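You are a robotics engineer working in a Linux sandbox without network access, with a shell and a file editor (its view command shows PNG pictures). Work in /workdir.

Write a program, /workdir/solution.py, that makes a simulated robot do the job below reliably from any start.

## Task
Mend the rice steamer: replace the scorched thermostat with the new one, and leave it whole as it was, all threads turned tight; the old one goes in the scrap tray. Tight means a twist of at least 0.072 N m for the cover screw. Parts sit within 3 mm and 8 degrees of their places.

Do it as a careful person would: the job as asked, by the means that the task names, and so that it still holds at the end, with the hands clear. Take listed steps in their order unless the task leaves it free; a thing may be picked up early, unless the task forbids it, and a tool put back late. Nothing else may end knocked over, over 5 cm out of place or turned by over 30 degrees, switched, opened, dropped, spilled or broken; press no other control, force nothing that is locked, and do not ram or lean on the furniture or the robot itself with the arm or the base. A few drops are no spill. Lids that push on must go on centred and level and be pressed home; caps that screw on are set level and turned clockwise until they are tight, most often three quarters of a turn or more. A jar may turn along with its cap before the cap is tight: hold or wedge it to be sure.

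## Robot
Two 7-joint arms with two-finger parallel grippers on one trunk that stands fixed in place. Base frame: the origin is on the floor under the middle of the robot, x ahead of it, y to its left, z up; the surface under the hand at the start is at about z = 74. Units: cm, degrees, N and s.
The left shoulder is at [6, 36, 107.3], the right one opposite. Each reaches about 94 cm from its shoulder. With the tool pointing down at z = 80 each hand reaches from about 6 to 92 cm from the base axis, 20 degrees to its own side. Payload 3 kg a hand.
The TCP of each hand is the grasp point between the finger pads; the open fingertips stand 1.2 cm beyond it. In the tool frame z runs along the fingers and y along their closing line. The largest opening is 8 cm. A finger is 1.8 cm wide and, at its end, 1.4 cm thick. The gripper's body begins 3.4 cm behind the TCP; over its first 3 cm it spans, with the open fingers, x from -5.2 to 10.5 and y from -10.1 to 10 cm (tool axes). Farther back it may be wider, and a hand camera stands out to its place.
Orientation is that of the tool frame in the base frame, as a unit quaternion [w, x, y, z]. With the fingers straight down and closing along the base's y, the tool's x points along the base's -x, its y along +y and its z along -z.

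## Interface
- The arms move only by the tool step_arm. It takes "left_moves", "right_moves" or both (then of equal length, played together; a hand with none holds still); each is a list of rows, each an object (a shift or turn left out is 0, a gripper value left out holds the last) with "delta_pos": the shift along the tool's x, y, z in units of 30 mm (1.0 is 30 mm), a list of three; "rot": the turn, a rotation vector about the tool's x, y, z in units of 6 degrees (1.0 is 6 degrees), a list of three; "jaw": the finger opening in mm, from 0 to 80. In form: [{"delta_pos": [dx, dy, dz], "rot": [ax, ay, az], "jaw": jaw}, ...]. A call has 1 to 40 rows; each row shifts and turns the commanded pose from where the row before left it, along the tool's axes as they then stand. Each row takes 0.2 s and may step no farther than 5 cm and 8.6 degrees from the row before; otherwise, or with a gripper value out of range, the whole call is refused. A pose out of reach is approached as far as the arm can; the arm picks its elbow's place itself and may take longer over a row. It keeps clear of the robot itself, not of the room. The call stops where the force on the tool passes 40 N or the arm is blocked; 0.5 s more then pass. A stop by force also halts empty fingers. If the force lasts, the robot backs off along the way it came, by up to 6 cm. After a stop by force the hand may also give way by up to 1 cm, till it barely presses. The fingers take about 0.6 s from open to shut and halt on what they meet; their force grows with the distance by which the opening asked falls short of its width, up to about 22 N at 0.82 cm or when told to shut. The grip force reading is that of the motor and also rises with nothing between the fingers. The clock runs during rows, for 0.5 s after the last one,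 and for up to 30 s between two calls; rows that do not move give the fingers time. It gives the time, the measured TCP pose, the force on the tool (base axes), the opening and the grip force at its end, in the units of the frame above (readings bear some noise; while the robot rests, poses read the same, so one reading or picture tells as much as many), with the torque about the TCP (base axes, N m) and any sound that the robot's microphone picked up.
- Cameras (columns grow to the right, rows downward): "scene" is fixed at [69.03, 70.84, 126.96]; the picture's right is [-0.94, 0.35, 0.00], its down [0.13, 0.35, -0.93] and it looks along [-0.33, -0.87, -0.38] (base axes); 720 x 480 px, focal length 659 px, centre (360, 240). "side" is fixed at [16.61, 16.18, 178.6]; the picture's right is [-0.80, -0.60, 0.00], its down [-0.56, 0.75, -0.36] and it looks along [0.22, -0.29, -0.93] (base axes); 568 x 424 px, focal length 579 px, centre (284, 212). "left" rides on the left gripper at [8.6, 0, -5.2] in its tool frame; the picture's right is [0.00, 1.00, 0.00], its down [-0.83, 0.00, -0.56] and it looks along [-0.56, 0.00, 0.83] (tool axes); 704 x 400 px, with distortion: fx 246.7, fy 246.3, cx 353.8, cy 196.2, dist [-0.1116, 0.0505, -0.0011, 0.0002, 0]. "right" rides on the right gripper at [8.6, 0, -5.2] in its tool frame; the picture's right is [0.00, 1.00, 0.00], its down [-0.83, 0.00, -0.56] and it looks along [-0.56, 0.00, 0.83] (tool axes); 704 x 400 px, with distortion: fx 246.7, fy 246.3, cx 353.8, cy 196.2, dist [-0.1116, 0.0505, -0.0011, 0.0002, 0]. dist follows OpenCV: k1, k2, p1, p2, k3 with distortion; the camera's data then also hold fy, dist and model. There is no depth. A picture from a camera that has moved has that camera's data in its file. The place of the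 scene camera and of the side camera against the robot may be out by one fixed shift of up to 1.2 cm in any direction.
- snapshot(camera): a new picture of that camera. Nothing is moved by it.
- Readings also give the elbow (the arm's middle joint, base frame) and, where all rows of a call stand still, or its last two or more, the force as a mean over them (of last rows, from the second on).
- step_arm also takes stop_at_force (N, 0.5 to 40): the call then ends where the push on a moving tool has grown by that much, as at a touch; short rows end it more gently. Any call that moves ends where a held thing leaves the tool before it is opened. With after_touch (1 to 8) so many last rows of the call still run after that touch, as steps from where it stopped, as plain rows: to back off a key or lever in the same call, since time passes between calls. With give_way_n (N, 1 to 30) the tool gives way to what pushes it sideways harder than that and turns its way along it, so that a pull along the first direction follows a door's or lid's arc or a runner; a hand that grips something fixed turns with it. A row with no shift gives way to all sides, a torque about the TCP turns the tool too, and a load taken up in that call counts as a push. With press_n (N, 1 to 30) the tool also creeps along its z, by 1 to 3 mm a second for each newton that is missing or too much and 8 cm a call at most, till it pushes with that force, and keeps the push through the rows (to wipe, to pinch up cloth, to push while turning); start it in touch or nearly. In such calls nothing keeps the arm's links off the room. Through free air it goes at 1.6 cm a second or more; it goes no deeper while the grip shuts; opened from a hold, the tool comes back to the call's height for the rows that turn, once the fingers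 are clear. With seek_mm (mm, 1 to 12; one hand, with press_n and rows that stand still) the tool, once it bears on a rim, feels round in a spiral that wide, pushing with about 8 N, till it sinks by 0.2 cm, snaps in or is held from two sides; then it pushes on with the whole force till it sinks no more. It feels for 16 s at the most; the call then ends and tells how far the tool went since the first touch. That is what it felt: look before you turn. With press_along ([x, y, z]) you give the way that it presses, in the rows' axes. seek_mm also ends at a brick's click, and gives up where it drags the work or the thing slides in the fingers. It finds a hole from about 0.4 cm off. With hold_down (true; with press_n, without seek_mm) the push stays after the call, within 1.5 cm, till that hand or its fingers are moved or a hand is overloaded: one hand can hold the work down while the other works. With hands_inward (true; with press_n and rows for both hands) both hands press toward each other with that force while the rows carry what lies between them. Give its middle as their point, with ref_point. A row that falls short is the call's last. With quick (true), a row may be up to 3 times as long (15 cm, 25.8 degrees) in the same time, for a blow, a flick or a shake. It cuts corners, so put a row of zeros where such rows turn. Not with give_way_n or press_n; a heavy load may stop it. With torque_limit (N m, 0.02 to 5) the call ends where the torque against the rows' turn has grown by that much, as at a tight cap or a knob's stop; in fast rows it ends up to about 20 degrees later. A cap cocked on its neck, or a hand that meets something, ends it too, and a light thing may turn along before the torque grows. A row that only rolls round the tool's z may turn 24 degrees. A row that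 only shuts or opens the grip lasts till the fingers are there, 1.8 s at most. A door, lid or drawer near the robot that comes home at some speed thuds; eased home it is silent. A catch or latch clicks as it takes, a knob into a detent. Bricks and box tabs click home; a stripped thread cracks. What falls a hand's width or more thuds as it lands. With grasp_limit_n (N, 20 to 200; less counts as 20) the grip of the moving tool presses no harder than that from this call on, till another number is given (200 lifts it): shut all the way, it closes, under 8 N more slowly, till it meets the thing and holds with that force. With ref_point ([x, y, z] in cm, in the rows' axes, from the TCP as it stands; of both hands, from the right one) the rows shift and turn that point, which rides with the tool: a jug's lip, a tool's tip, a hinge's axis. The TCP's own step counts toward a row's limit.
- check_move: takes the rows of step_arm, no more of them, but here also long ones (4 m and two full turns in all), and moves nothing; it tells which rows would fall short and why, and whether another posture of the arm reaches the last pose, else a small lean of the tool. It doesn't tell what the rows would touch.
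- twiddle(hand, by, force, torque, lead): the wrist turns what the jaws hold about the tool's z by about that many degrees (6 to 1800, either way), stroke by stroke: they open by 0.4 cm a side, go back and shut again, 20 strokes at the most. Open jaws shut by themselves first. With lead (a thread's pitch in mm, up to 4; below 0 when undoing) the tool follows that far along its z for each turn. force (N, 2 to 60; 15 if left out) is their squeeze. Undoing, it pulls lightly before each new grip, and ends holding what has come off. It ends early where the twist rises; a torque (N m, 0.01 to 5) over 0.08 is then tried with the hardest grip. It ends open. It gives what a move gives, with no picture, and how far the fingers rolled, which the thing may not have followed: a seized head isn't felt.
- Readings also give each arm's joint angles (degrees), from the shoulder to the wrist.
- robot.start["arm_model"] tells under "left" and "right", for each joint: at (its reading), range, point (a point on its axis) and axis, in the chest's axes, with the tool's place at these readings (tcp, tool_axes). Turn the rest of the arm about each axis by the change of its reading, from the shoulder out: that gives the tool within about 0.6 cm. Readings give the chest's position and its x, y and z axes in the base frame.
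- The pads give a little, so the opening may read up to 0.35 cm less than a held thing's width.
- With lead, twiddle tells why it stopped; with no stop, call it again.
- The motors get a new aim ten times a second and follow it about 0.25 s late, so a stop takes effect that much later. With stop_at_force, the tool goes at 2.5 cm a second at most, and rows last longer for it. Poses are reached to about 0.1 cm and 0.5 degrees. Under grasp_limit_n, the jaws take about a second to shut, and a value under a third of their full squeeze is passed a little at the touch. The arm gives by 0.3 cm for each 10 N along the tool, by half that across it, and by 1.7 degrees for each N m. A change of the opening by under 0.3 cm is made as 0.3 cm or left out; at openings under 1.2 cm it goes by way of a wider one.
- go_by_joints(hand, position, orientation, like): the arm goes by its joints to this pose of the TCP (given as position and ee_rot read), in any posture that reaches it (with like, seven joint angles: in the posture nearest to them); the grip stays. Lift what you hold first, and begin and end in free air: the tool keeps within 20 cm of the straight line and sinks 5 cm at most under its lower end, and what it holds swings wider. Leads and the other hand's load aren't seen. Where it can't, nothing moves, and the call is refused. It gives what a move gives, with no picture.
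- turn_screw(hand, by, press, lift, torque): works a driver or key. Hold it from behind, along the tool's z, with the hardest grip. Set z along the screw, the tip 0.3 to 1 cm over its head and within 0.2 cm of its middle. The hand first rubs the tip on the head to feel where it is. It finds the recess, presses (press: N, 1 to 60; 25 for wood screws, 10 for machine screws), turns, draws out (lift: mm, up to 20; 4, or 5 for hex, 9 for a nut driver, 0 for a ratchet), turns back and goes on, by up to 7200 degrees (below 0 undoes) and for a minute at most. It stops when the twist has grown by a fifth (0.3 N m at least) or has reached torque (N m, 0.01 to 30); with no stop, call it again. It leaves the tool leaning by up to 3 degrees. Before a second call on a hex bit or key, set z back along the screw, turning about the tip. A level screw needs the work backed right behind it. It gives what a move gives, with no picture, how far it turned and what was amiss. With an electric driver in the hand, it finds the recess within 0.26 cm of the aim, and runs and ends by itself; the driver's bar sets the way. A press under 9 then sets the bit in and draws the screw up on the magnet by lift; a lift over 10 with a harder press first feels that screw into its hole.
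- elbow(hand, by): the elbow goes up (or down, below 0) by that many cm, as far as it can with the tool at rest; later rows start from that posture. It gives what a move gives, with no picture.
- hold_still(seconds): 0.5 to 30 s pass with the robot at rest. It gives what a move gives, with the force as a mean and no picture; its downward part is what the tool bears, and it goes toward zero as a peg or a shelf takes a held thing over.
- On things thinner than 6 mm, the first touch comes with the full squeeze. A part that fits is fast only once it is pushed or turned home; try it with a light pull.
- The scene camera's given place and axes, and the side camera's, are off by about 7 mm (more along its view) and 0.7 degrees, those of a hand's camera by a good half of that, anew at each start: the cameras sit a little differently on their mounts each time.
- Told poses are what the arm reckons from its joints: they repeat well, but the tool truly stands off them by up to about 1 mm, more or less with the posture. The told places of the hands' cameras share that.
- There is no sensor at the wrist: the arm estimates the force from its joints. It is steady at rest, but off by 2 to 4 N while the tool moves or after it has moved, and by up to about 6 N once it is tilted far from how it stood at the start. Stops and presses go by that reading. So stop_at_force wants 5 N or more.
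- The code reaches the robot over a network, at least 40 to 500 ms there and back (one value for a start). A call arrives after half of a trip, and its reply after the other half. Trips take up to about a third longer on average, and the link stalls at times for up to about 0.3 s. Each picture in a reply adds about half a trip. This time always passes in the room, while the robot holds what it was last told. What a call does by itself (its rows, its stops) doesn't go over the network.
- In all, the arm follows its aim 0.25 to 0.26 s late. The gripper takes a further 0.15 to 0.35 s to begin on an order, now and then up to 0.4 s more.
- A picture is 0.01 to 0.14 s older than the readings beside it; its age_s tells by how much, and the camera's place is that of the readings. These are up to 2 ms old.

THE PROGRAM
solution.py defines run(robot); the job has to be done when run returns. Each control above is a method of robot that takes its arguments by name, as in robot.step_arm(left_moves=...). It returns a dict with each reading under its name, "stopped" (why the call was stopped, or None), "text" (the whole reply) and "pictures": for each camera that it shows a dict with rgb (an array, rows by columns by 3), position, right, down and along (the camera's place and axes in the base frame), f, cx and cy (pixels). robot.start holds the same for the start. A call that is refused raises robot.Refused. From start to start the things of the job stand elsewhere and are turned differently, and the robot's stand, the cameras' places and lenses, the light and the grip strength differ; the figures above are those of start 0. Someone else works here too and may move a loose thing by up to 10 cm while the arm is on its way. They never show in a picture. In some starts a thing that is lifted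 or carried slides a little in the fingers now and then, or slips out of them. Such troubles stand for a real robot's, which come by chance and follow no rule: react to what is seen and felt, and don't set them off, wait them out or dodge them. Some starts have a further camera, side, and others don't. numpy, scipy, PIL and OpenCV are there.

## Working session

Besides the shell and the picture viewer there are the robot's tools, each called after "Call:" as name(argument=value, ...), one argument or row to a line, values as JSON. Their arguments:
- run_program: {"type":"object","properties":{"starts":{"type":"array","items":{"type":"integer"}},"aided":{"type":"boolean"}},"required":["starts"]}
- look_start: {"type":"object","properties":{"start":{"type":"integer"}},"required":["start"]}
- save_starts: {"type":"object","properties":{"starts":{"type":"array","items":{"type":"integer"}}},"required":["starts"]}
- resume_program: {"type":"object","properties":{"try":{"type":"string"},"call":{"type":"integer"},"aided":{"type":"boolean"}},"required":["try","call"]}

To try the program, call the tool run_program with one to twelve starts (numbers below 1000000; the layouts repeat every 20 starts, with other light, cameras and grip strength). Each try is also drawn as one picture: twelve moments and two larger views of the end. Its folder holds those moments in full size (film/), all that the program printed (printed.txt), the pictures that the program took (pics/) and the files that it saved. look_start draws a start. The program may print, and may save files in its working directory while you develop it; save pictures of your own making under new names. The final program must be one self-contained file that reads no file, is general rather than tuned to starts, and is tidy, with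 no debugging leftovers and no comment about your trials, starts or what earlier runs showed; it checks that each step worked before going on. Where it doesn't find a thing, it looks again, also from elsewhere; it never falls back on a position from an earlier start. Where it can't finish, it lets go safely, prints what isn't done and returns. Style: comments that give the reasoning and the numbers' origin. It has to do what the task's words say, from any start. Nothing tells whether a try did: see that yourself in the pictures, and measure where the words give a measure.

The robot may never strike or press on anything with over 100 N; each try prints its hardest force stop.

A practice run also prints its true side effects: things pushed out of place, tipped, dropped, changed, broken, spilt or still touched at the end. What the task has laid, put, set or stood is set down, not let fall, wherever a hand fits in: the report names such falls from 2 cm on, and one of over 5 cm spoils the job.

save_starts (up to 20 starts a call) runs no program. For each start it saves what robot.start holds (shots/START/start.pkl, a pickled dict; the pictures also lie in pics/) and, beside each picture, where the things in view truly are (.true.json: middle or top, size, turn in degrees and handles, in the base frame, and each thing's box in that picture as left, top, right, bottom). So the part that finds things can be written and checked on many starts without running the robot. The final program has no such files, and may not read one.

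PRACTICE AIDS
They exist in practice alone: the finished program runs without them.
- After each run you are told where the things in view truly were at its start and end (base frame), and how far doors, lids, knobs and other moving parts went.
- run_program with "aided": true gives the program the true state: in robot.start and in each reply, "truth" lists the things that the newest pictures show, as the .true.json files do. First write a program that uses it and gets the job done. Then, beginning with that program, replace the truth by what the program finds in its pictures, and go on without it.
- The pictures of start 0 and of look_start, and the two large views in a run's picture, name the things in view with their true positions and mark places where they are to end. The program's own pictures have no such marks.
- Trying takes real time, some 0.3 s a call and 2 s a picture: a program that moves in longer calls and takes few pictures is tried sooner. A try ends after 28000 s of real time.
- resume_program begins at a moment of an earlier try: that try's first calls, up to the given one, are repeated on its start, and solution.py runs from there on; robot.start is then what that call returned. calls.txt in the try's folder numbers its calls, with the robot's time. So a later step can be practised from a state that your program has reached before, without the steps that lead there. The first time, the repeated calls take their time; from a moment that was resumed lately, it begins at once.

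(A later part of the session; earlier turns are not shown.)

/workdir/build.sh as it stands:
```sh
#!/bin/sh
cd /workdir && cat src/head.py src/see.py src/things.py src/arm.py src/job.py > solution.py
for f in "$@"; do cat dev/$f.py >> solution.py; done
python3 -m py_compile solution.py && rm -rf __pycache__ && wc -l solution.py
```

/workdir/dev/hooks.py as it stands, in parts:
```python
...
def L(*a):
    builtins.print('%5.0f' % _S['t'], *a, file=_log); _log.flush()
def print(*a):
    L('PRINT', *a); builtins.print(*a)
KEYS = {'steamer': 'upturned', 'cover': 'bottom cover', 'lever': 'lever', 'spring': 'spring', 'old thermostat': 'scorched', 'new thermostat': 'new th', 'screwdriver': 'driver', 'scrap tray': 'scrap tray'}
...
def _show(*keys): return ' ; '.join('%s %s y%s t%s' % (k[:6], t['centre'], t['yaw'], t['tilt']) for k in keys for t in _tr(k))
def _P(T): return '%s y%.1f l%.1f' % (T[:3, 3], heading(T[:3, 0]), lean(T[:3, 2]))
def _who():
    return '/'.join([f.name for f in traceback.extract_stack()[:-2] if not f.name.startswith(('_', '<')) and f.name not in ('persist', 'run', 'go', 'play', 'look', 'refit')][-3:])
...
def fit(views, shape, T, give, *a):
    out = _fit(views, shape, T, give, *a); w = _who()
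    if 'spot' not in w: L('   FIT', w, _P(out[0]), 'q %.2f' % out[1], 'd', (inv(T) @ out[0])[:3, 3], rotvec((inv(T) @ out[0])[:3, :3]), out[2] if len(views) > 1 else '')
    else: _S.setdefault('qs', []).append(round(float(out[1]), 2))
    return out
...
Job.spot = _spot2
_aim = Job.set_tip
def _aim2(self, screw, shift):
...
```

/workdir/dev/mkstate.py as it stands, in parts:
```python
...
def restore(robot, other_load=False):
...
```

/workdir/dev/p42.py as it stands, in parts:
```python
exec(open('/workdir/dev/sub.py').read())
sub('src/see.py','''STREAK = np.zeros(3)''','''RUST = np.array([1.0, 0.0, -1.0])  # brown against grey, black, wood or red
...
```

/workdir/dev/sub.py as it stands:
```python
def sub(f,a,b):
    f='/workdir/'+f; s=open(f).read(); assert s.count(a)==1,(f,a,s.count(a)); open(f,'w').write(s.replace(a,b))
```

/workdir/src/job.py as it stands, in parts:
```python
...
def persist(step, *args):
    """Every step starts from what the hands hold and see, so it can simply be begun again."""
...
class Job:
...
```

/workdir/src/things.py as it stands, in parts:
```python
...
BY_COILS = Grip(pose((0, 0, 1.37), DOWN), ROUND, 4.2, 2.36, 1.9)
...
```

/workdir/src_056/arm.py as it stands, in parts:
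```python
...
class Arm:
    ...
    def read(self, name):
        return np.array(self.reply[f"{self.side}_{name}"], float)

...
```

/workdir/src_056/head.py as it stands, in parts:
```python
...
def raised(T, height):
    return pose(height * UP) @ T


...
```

```bash
cd /workdir && grep -vE "FIT" runs/057_start199/log.txt | grep -E "SPOT|MISS|PRINT|grasp|lift|STOP" | cut -c1-220 | head -24; python3 - <<'EOF'
exec(open('/workdir/dev/sub.py').read())
sub('dev/hooks.py','''_aim = Job.set_tip''','''_match = Job.match
def _match2(self, view, thing, radius):
    T, q = _match(self, view, thing, radius)
    if 'recover' in _who() and 'spot' not in _who(): L('  MATCH', thing.name, len(thing.shape), _P(T), '%+.2f' % (q - thing.sure), _show(KEYS.get(thing.name, '?')))
    return T, q
Job.match = _match2
_aim = Job.set_tip''')
sub('dev/hooks.py',"if 'spot' not in w: L(","if 'spot' not in w and 'match' not in w: L(")
EOF
grep -B3 -A3 "thermostat slipped" runs/056_start198/log.txt | cut -c1-160; t=$(grep "thermostat slipped" runs/056_start198/log.txt | head -1 | awk '{print $1}'); grep -E " ($((t-1))|$t|$((t+1))|$((t+2))|$((t+3)))\.[0-9]" runs/056_start198/calls.txt | cut -c1-120 | head
```

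```text
  607   SPOT cover [48.9  21.62 15.04] y5.4 l10.0 moved 0.02 [0.89] 0.1s bottom [48.9, 21.7, 90.9] y-84.0 t10
  612   SPOT cover [48.92 21.64 15.09] y5.3 l10.0 moved 0.06 [0.9] 0.2s bottom [48.9, 21.7, 90.9] y-84.0 t10
  615     l lift/grasp/move n3 [49.07 22.34 18.98] y-9.4 F [-2.1 -0.8  1.7] Tz 0.05 gap 5.64 J[11 -5  5] J7 -7.2 E[ 11  34 140]    
  616     l grasp/settle/move n3 [49.01 22.26 18.85] y-9.4 F [-0.1  0.   2.1] Tz 0.03 gap 5.64 J[11 -5  5] J7 -7.1 E[ 11  34 139]    
  618     l lift/grasp/move n7 [48.93 21.9  16.52] y-9.4 F [-0.2 -0.3  1.2] Tz 0.0 gap 5.64 J[11 -2  5] J7 -7.9 E[ 13  34 139]    
  619     l grasp/settle/move n3 [48.95 21.89 16.43] y-9.3 F [-1.3  0.5  1.5] Tz -0.03 gap 5.64 J[11 -1  5] J7 -7.4 E[ 13  34 139]    
  621     l grasp/close/jaws n2 [48.95 21.89 16.43] y-9.3 F [-1.3  0.6  1.5] Tz -0.02 gap 4.04 J[11 -1  5] J7 -7.4 E[ 13  34 139]    
  622     l grasp/close/jaws n2 [48.95 21.89 16.43] y-9.3 F [-1.2  0.4  1.6] Tz -0.02 gap 3.9 J[11 -1  5] J7 -7.4 E[ 13  34 139]    
  623     l lift/grasp/close n1 [48.95 21.89 16.43] y-9.3 F [-1.2  0.5  1.6] Tz -0.03 gap 3.9 J[11 -1  5] J7 -7.4 E[ 13  34 139]    
  625     l take_off_cover/pick/lift n5 [48.97 21.89 17.31] y-9.3 F [-0.2  1.3 -1. ] Tz -0.25 gap 3.9 J[11 -2  5] J7 -7.0 E[ 13  34 139]  bottom [48.9, 21.8, 91.7] y-84.0 t10  
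  626     l pick/lift/move n5 [48.94 21.91 19.43] y-9.3 F [-0.5 -0.6 -0.4] Tz -0.12 gap 3.9 J[11 -5  5] J7 -6.0 E[ 11  34 139]  bottom [48.9, 21.8, 93.8] y-84.0 t10  
  636     l set_aside/set_down/touch n23 [50.33 36.96  2.7 ] y-15.1 F [0.3 0.6 0.5] Tz -0.08 gap 3.9 J[ 1 20 -1] J7 -17.9 E[ 25  36 134]  bottom [50.3, 37.0, 77.1] y-90.0 t0 STOP in row 1 the force on the tool changed by
  637     l set_aside/set_down/touch n10 [50.32 36.96  2.7 ] y-15.1 F [ 0.4  0.3 -0.2] Tz -0.14 gap 3.9 J[ 1 20 -2] J7 -17.8 E[ 25  36 134]  bottom [50.3, 37.0, 77.1] y-90.0 t0 STOP in row 2 the force on the tool changed
  640   SPOT cover [50.35 37.01  1.31] y-0.2 l0.1 moved 0.06 [0.98] 0.2s bottom [50.3, 37.0, 77.1] y-90.0 t0
  653   SPOT lever [44.76 13.7  13.  ] y0.4 l0.0 moved 0.19 [0.76, 0.77, 0.48, 0.47, 0.33, 0.42, 0.35] 0.6s lever [44.7, 13.5, 88.8] y-90.0 t0
  656     r lift/grasp/move n3 [44.57 13.68 17.03] y0.2 F [ 1.6 -1.   1.5] Tz -0.01 gap 1.56 J[36 25 18] J7 57.9 E[ 21 -22 133]    
  657     r grasp/settle/move n3 [44.56 13.71 17.14] y0.2 F [ 0.4 -1.   1.2] Tz -0.1 gap 1.56 J[36 25 18] J7 58.4 E[ 21 -22 133]    
  659     r lift/grasp/move n8 [44.59 13.72 14.51] y0.2 F [-0.4 -0.6 -0.1] Tz 0.09 gap 1.56 J[36 27 17] J7 59.0 E[ 22 -21 132]    
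  661     r grasp/settle/move n3 [44.51 13.76 14.53] y0.7 F [-1.3  0.3  0.2] Tz 0.12 gap 1.56 J[36 27 17] J7 58.7 E[ 22 -21 132]    
  662     r grasp/close/jaws n2 [44.52 13.71 14.51] y0.8 F [-1.  -1.9  0.5] Tz 0.2 gap 0.54 J[36 27 17] J7 58.6 E[ 22 -21 132]    
  663     r lift/grasp/close n1 [44.5  13.72 14.58] y0.8 F [-1.5 -1.5  0.7] Tz 0.14 gap 0.54 J[36 27 17] J7 58.6 E[ 22 -21 132]    
  665     r take_out_lever/pick/lift n5 [44.56 13.7  15.38] y0.7 F [-0.5  0.  -1.7] Tz 0.16 gap 0.53 J[36 26 17] J7 58.3 E[ 22 -22 132]  lever [44.7, 13.6, 89.7] y-89.0 t1  
  666     r pick/lift/move n5 [44.51 13.7  17.53] y0.7 F [-0.4  1.2 -1.4] Tz 0.02 gap 0.53 J[36 24 18] J7 57.8 E[ 21 -22 133]  lever [44.7, 13.6, 91.9] y-89.0 t1  
  677     r set_aside/set_down/touch n22 [ 50.29 -18.85   1.43] y-0.1 F [-1.6 -1.3  0.3] Tz 0.05 gap 0.53 J[17 25  3] J7 25.5 E[ 26 -29 132]  lever [50.4, -18.9, 75.8] y-90.0 t0 STOP in row 1 the force on the tool change
 1146     r pick/lift/move n5 [ 67.57 -12.19   5.43] y0.1 F [ 0.3 -0.2 -0.8] Tz -0.02 gap 3.63 J[16 40  5] J7 24.5 E[ 31 -28 126]  new th [67.5, -12.1, 80.2] y7
 1148     r put_in/hover/travel n8 [ 67.55 -12.18  21.96] y0.1 F [ 1.6  0.6 -0.5] Tz 0.05 gap 3.63 J[15 25  7] J7 23.2 E[ 26 -30 132]  new th [67.5, -12.1, 96.7
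 1150     r hover/travel/move n8 [61.38  1.04 21.96] y0.1 F [ 1.8 -0.6  0.9] Tz 0.0 gap 0.0 J[25 26 10] J7 36.9 E[ 25 -26 132]   STOP in row 4 the held thing le
 1150 PRINT Trying again: the new thermostat slipped out of the fingers.
 1152     r put_in/pick/jaws n2 [61.38  1.04 21.97] y0.1 F [ 2.  -0.6  0.7] Tz 0.07 gap 4.81 J[25 26 10] J7 36.9 E[ 25 -26 132]    
 1152    LOOK v095_r_put-in_spot drift 0.044
 1152   MISS new thermostat [61.39  1.04 10.  ] y0.1 l0.0 moved 0.00 [0.45, 0.34, 0.52, 0.49, 0.45, 0.49, 0.43, 0.29, 0.48, 0.29, 0.18] 0.2s new th [63.7, -4.0,
621 1149.8 s step_arm
622 1151.6 s step_arm
623 1151.9 s snapshot
```

```bash
cd /workdir && python3 dev/mkstate.py 056 198 v095 && cat > dev/x14.py <<'EOF'

def run(robot):
    job = restore(robot); l, r = job.left, job.right
    try:
        l.load, l.held_by = job.spring, BY_COILS
        job.new.T = raised(job.new.T, 9.0)
        persist(job.put_in, job.new)
        persist(job.put_back_spring)
        persist(job.put_in, job.lever)
        persist(job.put_back_cover)
    except Exception:
        L(traceback.format_exc()); builtins.print(traceback.format_exc()[-900:])
    L('END')
EOF
./build.sh hooks st x14
```

```text
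1430 solution.py
```

Call:
resume_program(
  try="056_start198",
  call=622,
  aided=true,
)

```text
start 198: the program ran to its end; ended at 1507 s after 205 calls; force stops 1, the hardest at 40 N; side effects: none; picture: runs/058_start198/film.png
truly, at the start (base frame, cm): new thermostat middle [67.5, -12.0, 77.1], turned 78.0 degrees; rice steamer bottom cover middle [57.8, 8.5, 90.7], turned -90.0 degrees; cover screw middle [57.8, 16.1, 89.9], turned -90.0 degrees; cover screw middle [57.8, 0.9, 89.9], turned -90.0 degrees; scrap top [47.8, -17.0, 75.6], turned -90.0 degrees; upturned rice steamer middle [56.7, 8.5, 82.9], turned -90.0 degrees; scrap tray middle [47.8, -17.0, 76.6], turned -90.0 degrees; rice steamer leaflet middle [88.5, -14.2, 87.3], turned -76.0 degrees; rice steamer job board middle [54.8, 8.5, 75.1], turned -90.0 degrees; stubby screwdriver middle [41.8, 0.0, 76.8], turned -90.0 degrees
truly, at the end (base frame, cm): new thermostat middle [57.9, 8.4, 87.1], turned 78.0 degrees; rice steamer bottom cover middle [57.9, 8.4, 90.7], turned -90.0 degrees; cover screw middle [57.9, 16.0, 90.3], turned 149.0 degrees; cover screw middle [57.9, 0.8, 90.3], turned 137.0 degrees; scorched thermostat middle [48.1, -17.0, 77.5], turned -90.0 degrees; scrap top [47.8, -17.0, 75.6], turned -90.0 degrees; upturned rice steamer middle [56.9, 8.4, 82.9], turned -90.0 degrees; rice steamer job board middle [54.8, 8.5, 75.1], turned -90.0 degrees; stubby screwdriver middle [41.9, 0.1, 76.8], turned -90.0 degrees; scrap tray middle [47.8, -17.0, 76.6], turned -90.0 degrees; rice steamer leaflet middle [88.5, -14.2, 87.3], turned -76.0 degrees
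Trying again: the new thermostat first had to be moved into the open.
Trying again: the lever slipped out of the fingers.
```

```bash
cd /workdir; cat runs/058_start198/printed.txt; grep -E "SPOT|MISS|PRINT|MATCH|STEP" runs/058_start198/log.txt | cut -c1-170 | head -40
```

```text
Trying again: the new thermostat first had to be moved into the open.
Trying again: the lever slipped out of the fingers.
    0 STEP put_in ['new thermostat'] floors 75.22 75.21
 1157   MATCH new thermostat 3 [63.75 -4.21  0.  ] y0.0 l0.0 +0.42 new th [63.7, -4.0, 77.1] y78.0 t0
 1157   MATCH new thermostat 3 [64.39  4.44 10.  ] y0.0 l0.0 -0.10 new th [63.7, -4.0, 77.1] y78.0 t0
 1163   MATCH new thermostat 3 [63.78 -4.19  0.  ] y0.0 l0.0 +0.40 new th [63.7, -4.0, 77.1] y78.0 t0
 1163   MATCH new thermostat 3 [64.71  4.64 10.  ] y0.0 l0.0 +0.04 new th [63.7, -4.0, 77.1] y78.0 t0
 1168   MATCH new thermostat 3 [63.76 -4.19  0.  ] y0.0 l0.0 +0.45 new th [63.7, -4.0, 77.1] y78.0 t0
 1168   MATCH new thermostat 3 [64.72  4.63 10.  ] y0.0 l0.0 -0.05 new th [63.7, -4.0, 77.1] y78.0 t0
 1172   MATCH new thermostat 3 [63.77 -4.19  0.  ] y0.0 l0.0 +0.44 new th [63.7, -4.0, 77.1] y78.0 t0
 1172   MATCH new thermostat 3 [64.69  4.59 10.  ] y0.0 l0.0 -0.07 new th [63.7, -4.0, 77.1] y78.0 t0
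 1178   MATCH new thermostat 3 [63.77 -4.29  0.  ] y0.0 l0.0 +0.41 new th [63.7, -4.0, 77.1] y78.0 t0
 1178   MATCH new thermostat 3 [50.48  6.72 10.  ] y0.0 l0.0 +0.00 new th [63.7, -4.0, 77.1] y78.0 t0
 1183   SPOT new thermostat [63.75 -4.21  0.  ] y0.0 l0.0 moved 0.02 [0.9] 0.0s new th [63.7, -4.0, 77.1] y78.0 t0
 1194   SPOT new thermostat [63.81 -4.13  0.  ] y0.0 l0.0 moved 0.10 [0.85] 0.0s new th [63.7, -4.0, 77.1] y78.0 t0
 1227 PRINT Trying again: the new thermostat first had to be moved into the open.
 1235   SPOT new thermostat [ 65.3  -15.74   0.  ] y-0.0 l0.0 moved 0.04 [0.95] 0.0s new th [65.2, -15.6, 77.1] y78.0 t0
 1258   SPOT steamer [58.02  8.33 14.6 ] y0.1 l0.0 moved 0.14 [0.82, 0.82, 0.73, 0.64, 0.61, 0.63, 0.02] 0.5s upturn [56.8, 8.4, 82.9] y-90.0 t0
 1275 STEP put_back_spring [] floors 75.22 75.21
 1290   SPOT steamer [57.91  8.39 14.6 ] y0.2 l0.0 moved 0.12 [0.83, 0.83, 0.58, 0.6, 0.65, 0.56, 0.03] 0.6s upturn [56.8, 8.4, 82.9] y-90.0 t0
 1327 STEP put_in ['lever'] floors 75.22 75.21
 1339   SPOT lever [ 60.89 -23.67   0.  ] y-0.3 l0.0 moved 0.02 [0.99] 0.0s lever [60.8, -23.5, 75.8] y-90.0 t0
 1355 PRINT Trying again: the lever slipped out of the fingers.
 1359   MATCH lever 4 [ 61.21 -23.88   0.  ] y8.5 l0.0 -0.04 lever [61.1, -23.4, 75.8] y-81.0 t0
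 1359   MATCH lever 4 [58.59  7.96 13.  ] y-3.6 l0.0 -0.46 lever [61.1, -23.4, 75.8] y-81.0 t0
 1365   MATCH lever 4 [ 61.31 -23.86   0.  ] y8.0 l0.0 -0.06 lever [61.1, -23.4, 75.8] y-81.0 t0
 1365   MATCH lever 4 [64.38  1.79 13.  ] y-15.1 l0.0 -0.50 lever [61.1, -23.4, 75.8] y-81.0 t0
 1371   MATCH lever 4 [ 61.13 -23.65   0.  ] y8.7 l0.0 +0.40 lever [61.1, -23.4, 75.8] y-81.0 t0
 1371   MATCH lever 4 [52.57 11.66 13.  ] y35.3 l0.0 -0.22 lever [61.1, -23.4, 75.8] y-81.0 t0
 1375   MATCH lever 4 [ 61.16 -23.59   0.  ] y9.6 l0.0 +0.17 lever [61.1, -23.4, 75.8] y-81.0 t0
 1375   MATCH lever 4 [66.57  9.41 13.  ] y-50.6 l0.0 -0.42 lever [61.1, -23.4, 75.8] y-81.0 t0
 1382   MATCH lever 4 [ 61.13 -23.69   0.  ] y8.7 l0.0 +0.34 lever [61.1, -23.4, 75.8] y-81.0 t0
 1382   MATCH lever 4 [58.29  9.08 13.  ] y0.0 l0.0 -0.42 lever [61.1, -23.4, 75.8] y-81.0 t0
 1386   MISS lever [ 61.13 -23.65   0.  ] y8.7 l0.0 moved 0.00 [0.48, 0.47, 0.52, 0.47, 0.51, 0.4, 0.49, 0.48, 0.45, 0.41, 0.42, 0.4, 0.38] 0.9s lever [61.1, -23.4, 75.8]
 1389   MISS lever [ 61.13 -23.65   0.  ] y8.7 l0.0 moved 0.00 [0.51, 0.47, 0.52, 0.46, 0.52, 0.53, 0.51, 0.51, 0.53, 0.43, 0.42, 0.4, 0.41] 1.2s lever [61.1, -23.4, 75.8
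 1394   MISS lever [ 61.13 -23.65   0.  ] y8.7 l0.0 moved 0.00 [0.5, 0.48, 0.48, 0.43, 0.5, 0.5, 0.49, 0.5, 0.48, 0.42, 0.41, 0.39, 0.37] 1.2s lever [61.1, -23.4, 75.8] y
 1400   SPOT lever [ 61.11 -23.62   0.  ] y8.9 l0.0 moved 0.04 [0.93] 0.0s lever [61.1, -23.4, 75.8] y-81.0 t0
 1408   SPOT lever [ 61.18 -23.59   0.  ] y8.7 l0.0 moved 0.07 [0.99] 0.0s lever [61.1, -23.4, 75.8] y-81.0 t0
 1429   SPOT steamer [58.02  8.3  14.6 ] y0.2 l0.0 moved 0.14 [0.88] 0.1s upturn [56.8, 8.4, 82.9] y-90.0 t0
 1447 STEP put_back_cover [] floors 75.22 75.21
 1460   SPOT steamer [57.9   8.37 14.6 ] y0.1 l0.0 moved 0.14 [0.85] 0.1s upturn [56.8, 8.4, 82.9] y-90.0 t0
 1468   SPOT cover [60.25 31.81  1.28] y-0.4 l0.1 moved 0.03 [0.95] 0.1s bottom [60.2, 31.8, 77.1] y-90.0 t0
```

```bash
cd /workdir && grep -n "STOP" runs/058_start198/log.txt | grep -v "changed by" | cut -c1-260; awk '$1>=1194 && $1<=1228' runs/058_start198/log.txt | cut -c1-250
```

```text
133: 1355     r put_in/hover/travel n8 [ 60.62 -23.76  17.89] y-0.5 F [ 0.9 -0.9  0.2] Tz 0.09 gap 0.0 J[17 13 -5] J7 12.1 E[ 20 -32 136]   STOP in row 4 the held thing left the tool; the commanded pose is now the measured  
 1194     r hover/travel/move n6 [63.97 -4.6   7.48] y119.9 F [ 2.5 -0.8 -0.9] Tz -0.07 gap 4.81 J[ 8 41 19] J7 -105.1 E[ 32 -30 126]    
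 1194    LOOK v007_r_put-in_spot drift 0.227
 1194   SPOT new thermostat [63.81 -4.13  0.  ] y0.0 l0.0 moved 0.10 [0.85] 0.0s new th [63.7, -4.0, 77.1] y78.0 t0
 1196     r put_in/pick/jaws n2 [63.97 -4.6   7.5 ] y119.9 F [ 2.5 -0.9 -0.8] Tz -0.07 gap 4.81 J[ 8 41 19] J7 -105.1 E[ 32 -30 126]    
 1199     r lift/grasp/move n3 [64.39 -5.16  4.35] y119.9 F [ 1.2 -0.2  1.1] Tz -0.12 gap 4.81 J[ 9 45 17] J7 -106.8 E[ 33 -29 124]    
 1200     r grasp/settle/move n3 [64.42 -5.25  4.36] y119.9 F [ 1.2 -0.7 -0.2] Tz -0.14 gap 4.81 J[ 8 45 18] J7 -107.4 E[ 33 -29 124]    
 1202     r lift/grasp/move n7 [64.02 -4.46  2.04] y120.0 F [ 1.6  0.3 -0.2] Tz -0.08 gap 4.81 J[10 47 17] J7 -106.6 E[ 34 -29 123]    
 1204     r grasp/close/jaws n2 [64.01 -4.46  2.05] y120.0 F [1.6 0.3 0. ] Tz -0.06 gap 3.82 J[10 47 17] J7 -106.6 E[ 34 -29 123]    
 1205     r grasp/close/jaws n2 [64.01 -4.46  2.05] y119.9 F [ 1.8  0.3 -0.2] Tz -0.06 gap 3.68 J[10 47 17] J7 -106.6 E[ 34 -29 123]    
 1206     r lift/grasp/close n1 [64.01 -4.46  2.05] y119.9 F [ 1.8  0.4 -0.1] Tz -0.05 gap 3.68 J[10 47 17] J7 -106.6 E[ 34 -29 123]    
 1208     r put_in/pick/lift n5 [64.02 -4.56  2.85] y120.0 F [ 0.7  1.4 -1.9] Tz -0.13 gap 3.68 J[ 9 46 18] J7 -106.5 E[ 34 -29 124]  new th [63.8, -4.0, 78.0] y78.0 t0  
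 1210     r pick/lift/move n5 [64.03 -4.4   5.08] y120.0 F [ 2.   0.5 -1.9] Tz 0.06 gap 3.68 J[ 9 44 18] J7 -105.8 E[ 33 -29 125]  new th [63.8, -3.9, 80.2] y78.0 t0  
 1213     r pick/set_down/travel n8 [64.05 -4.28 22.  ] y120.0 F [ 1.5  0.6 -1.9] Tz 0.11 gap 3.68 J[ 6 28 21] J7 -101.5 E[ 27 -31 132]  new th [63.8, -3.8, 97.1] y78.0 t0  
 1216     r set_down/travel/move n5 [ 65.54 -16.1   22.08] y120.0 F [ 1.6  0.  -0.3] Tz 0.03 gap 3.68 J[-1 23 17] J7 -113.0 E[ 26 -34 133]  new th [65.3, -15.6, 97.2] y78.0 t0  
 1218     r set_down/travel/move n7 [ 65.51 -16.04   4.48] y119.9 F [ 1.3  0.2 -1.1] Tz 0.06 gap 3.68 J[ 0 41 16] J7 -116.8 E[ 33 -34 126]  new th [65.2, -15.5, 79.6] y78.0 t0  
 1222     r pick/set_down/touch n22 [ 65.48 -16.1    2.06] y119.9 F [0.7 1.  0.5] Tz -0.05 gap 3.68 J[ 0 44 16] J7 -117.2 E[ 34 -34 125]  new th [65.2, -15.6, 77.2] y78.0 t0 STOP in row 1 the force on the tool changed by as much as was asked; the com
 1224     r pick/set_down/touch n10 [ 65.48 -16.11   2.06] y119.9 F [0.7 0.6 0.9] Tz -0.04 gap 3.68 J[ 0 44 16] J7 -117.2 E[ 34 -34 125]  new th [65.2, -15.6, 77.2] y78.0 t0 STOP in row 3 the force on the tool changed by as much as was asked; the com
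 1225     r set_down/release/jaws n2 [ 65.48 -16.1    2.06] y119.9 F [0.8 0.9 0.7] Tz -0.04 gap 4.78 J[ 0 44 16] J7 -117.2 E[ 34 -34 125]    
 1227     r set_down/release/move n5 [ 66.41 -17.73   7.21] y119.9 F [ 2.3 -0.2 -0.2] Tz 0.12 gap 4.78 J[-2 38 16] J7 -117.1 E[ 32 -35 127]    
 1227 PRINT Trying again: the new thermostat first had to be moved into the open.
 1228     r put_in/pick/jaws n2 [ 66.41 -17.72   7.2 ] y119.9 F [ 2.2 -0.2 -0.2] Tz 0.12 gap 4.78 J[-2 38 16] J7 -117.1 E[ 32 -34 127]    
```

```bash
cd /workdir && grep -H "STOP" runs/05[56]_start*/log.txt | grep -vE "changed by|left the tool|torque|twist" | sed 's#runs/##; s#/log.txt##' | cut -c1-250 | head -20
```

```text
055_start185:  480     r set_aside/set_down/touch n11 [36.69 -2.71  1.31] y89.8 F [0.2 1.3 0.3] Tz -0.01 gap 0.54 J[37 24 10] J7 -53.0 E[ 21 -23 133]   STOP in row 4 the force on the tool passed its limit at 40 N (the readings are from 
055_start185: 1176     r set_aside/set_down/touch n22 [36.66 -2.51  1.35] y90.0 F [-1.7 -0.1  1. ] Tz -0.08 gap 0.54 J[34 24 12] J7 -48.4 E[ 22 -23 133]   STOP in row 1 the force on the tool passed its limit at 40 N (the readings are from 
055_start190: 1280     r set_aside/set_down/touch n10 [31.73 -2.75  1.31] y89.2 F [-1.6  3.4  2.7] Tz 0.08 gap 0.55 J[38 22 12] J7 -40.8 E[ 20 -23 134]   STOP in row 3 the force on the tool passed its limit at 40 N (the readings are from 
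056_start198:  505     l stroke/enter/set_tip n5 [57.76  0.76 22.65] y126.5 F [-2.5 -1.6  0.5] Tz -0.09 gap 3.1 J[-1 24 39] J7 -187.7 E[ 25  31 134]  screw [57.9, 16.1, 90.3] y149.0 t0 ; screw [57.8, 0.9, 90.1] y-43.0 t0 ; screw [58.1, 1.1, 95.2] y39
056_start200:  901     l take_out_spring/set_down/touch n23 [32.61 24.34  1.22] y0.3 F [-1.8  0.   1.5] Tz -0.17 gap 2.32 J[-61 -50 114] J7 -37.2 E[  0   9 125]   STOP in row 1 the force on the tool passed its limit at 40 N (the readings are from 
056_start205: 1230     l stroke/enter/set_tip n5 [53.08 15.95 22.58] y83.8 F [-1.7  0.4 -0.1] Tz -0.14 gap 3.08 J[ 6  1 17] J7 107.4 E[ 14  33 139]  screw [53.0, 16.0, 90.0] y4.0 t0 ; screw [53.4, 16.0, 95.1] y-3.0 t84 STOP in row 5 the force on the 
```

```bash
cd /workdir && grep -B5 -A4 "passed its limit" runs/055_start185/log.txt | head -11 | cut -c1-330; echo; grep -B3 -A3 "passed its limit" runs/055_start190/log.txt | cut -c1-330; echo; grep -B5 -A5 "passed its limit" runs/056_start198/log.txt | sed 's/screw \[.*STOP/STOP/; s/ screw \[.*$//' | cut -c1-300
```

```text
  470     r return_driver/pick n2 [44.8  -0.18 31.16] y89.6 F [-0.7 -1.  -0.1] Tz -0.28 gap 0.54 J[ 45 -11  -7] J7 -99.0 E[  8 -35 140]    
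  472     r set_aside/set_down/travel n4 [44.81 -0.18 31.14] y90.3 F [-0.8 -0.7  0.6] Tz -0.34 gap 0.54 J[ 45 -10  -7] J7 -99.3 E[  8 -35 140]    
  474     r set_down/travel/move n7 [36.68 -2.75 22.03] y89.2 F [-0.2  0.3  0.2] Tz 0.01 gap 0.54 J[ 37 -10   9] J7 -51.2 E[  7 -33 140]    
  476     r set_down/travel/move n7 [36.7  -2.77  3.88] y89.7 F [-0.9 -0.8  0.4] Tz -0.05 gap 0.54 J[37 19 10] J7 -52.8 E[ 20 -24 134]    
  479     r set_aside/set_down/touch n22 [36.72 -2.66  1.55] y89.7 F [-0.8 -0.4  0.6] Tz 0.05 gap 0.54 J[37 24 10] J7 -52.7 E[ 21 -23 133]   STOP in row 1 the force on the tool changed by as much as was asked; the commanded  
  480     r set_aside/set_down/touch n11 [36.69 -2.71  1.31] y89.8 F [0.2 1.3 0.3] Tz -0.01 gap 0.54 J[37 24 10] J7 -53.0 E[ 21 -23 133]   STOP in row 4 the force on the tool passed its limit at 40 N (the readings are from 
  481     r set_aside/set_down/touch n9 [36.69 -2.72  1.31] y89.8 F [0.8 0.9 0. ] Tz -0.09 gap 0.54 J[37 24 10] J7 -53.0 E[ 21 -23 133]   STOP in row 3 the force on the tool changed by as much as was asked; the commanded  
  482     r set_down/release/jaws n2 [36.68 -2.72  1.32] y89.8 F [0.4 0.9 0. ] Tz -0.12 gap 2.64 J[37 24 10] J7 -53.0 E[ 21 -23 133]    
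  484     r set_down/release/move n5 [36.7  -3.39  6.77] y89.7 F [-2.2  0.3 -1.6] Tz -0.13 gap 2.64 J[34 14 12] J7 -53.3 E[ 18 -26 136]    
  484    LOOK v046_r_return-driver_spot drift 0.228
--

 1273     r set_down/travel/move n7 [31.78 -2.63 22.04] y89.1 F [-0.3  2.9  1.1] Tz 0.03 gap 0.55 J[ 32 -16  20] J7 -49.9 E[  3 -34 140]    
 1275     r set_down/travel/move n7 [31.76 -2.7   3.87] y89.2 F [0.5 4.  1.8] Tz 0.05 gap 0.55 J[35 17 15] J7 -41.4 E[ 18 -24 135]    
 1278     r set_aside/set_down/touch n22 [31.76 -2.68  1.49] y89.2 F [0.1 1.7 2.8] Tz 0.17 gap 0.55 J[38 22 12] J7 -40.7 E[ 20 -23 134]   STOP in row 1 the force on the tool changed by as much as was asked; the commanded  
 1280     r set_aside/set_down/touch n10 [31.73 -2.75  1.31] y89.2 F [-1.6  3.4  2.7] Tz 0.08 gap 0.55 J[38 22 12] J7 -40.8 E[ 20 -23 134]   STOP in row 3 the force on the tool passed its limit at 40 N (the readings are from 
 1281     r set_aside/set_down/touch n9 [31.73 -2.76  1.3 ] y89.2 F [-2.6  3.4  3.1] Tz 0.05 gap 0.55 J[38 22 12] J7 -40.8 E[ 20 -23 134]   STOP in row 3 the force on the tool changed by as much as was asked; the commanded  
 1282     r set_down/release/jaws n2 [31.74 -2.76  1.31] y89.2 F [-2.   3.5  2. ] Tz 0.06 gap 2.64 J[38 22 12] J7 -40.8 E[ 20 -23 134]    
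 1284     r set_down/release/move n5 [31.75 -3.42  6.72] y89.2 F [-1.2  1.1  2.4] Tz 0.02 gap 2.64 J[29 11 21] J7 -43.8 E[ 16 -27 137]    

  500    LOOK v053_l_undo_set_tip drift 0.084
  500    FIT stroke/enter/set_tip [57.76  1.28 15.54] y-9.2 l89.4 q 0.75 d [ 0.   -0.02  0.08] [-0.   -0.48 -0.47] 
  500    FIT stroke/enter/set_tip [57.87  8.41 14.9 ] y0.1 l0.0 q 0.93 d [-0.01 -0.01  0.  ] [ 0.    0.   -0.25] 
  502     l enter/set_tip/move n3 [57.77  0.75 23.11] y126.5 F [-3.7 -0.3 -1.3] Tz -0.06 gap 3.1 J[-1 23 39] J7 -188.2 E[ 25  31 134]    
  504     l set_tip/settle/move n3 [57.8   0.71 23.13] y126.5 F [-3.2 -0.8 -1.3] Tz -0.04 gap 3.1 J[-1 23 39] J7 -187.9 E[ 24  31 134]    
  505     l stroke/enter/set_tip n5 [57.76  0.76 22.65] y126.5 F [-2.5 -1.6  0.5] Tz -0.09 gap 3.1 J[-1 24 39] J7 -187.7 E[ 25  31 134]  STOP in row 4 the force on the tool passed its limit at 40 N (the readings are from 
  505   AIM tip [-0.14 -0.19  7.5 ]
  505   ENTER was 0.21 now 0.25
  510     l undo/stroke n23 [57.77  1.05 22.68] y39.5 F [-3.3 -1.2  9.7] Tz 0.02 gap 3.1 J[32 18  2] J7 73.6 E[ 21  26 135] 
  510   DEPTH was 0.21 now 0.28
  512     l undo/draw_out n3 [57.81  1.1  23.05] y36.5 F [-1.3 -1.1 -1.1] Tz 0.03 gap 3.1 J[32 18  2] J7 70.8 E[ 21  26 135]    
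```

```bash
cd /workdir && cp -r src src_059 && ./build.sh hooks
```

```text
1394 solution.py
```

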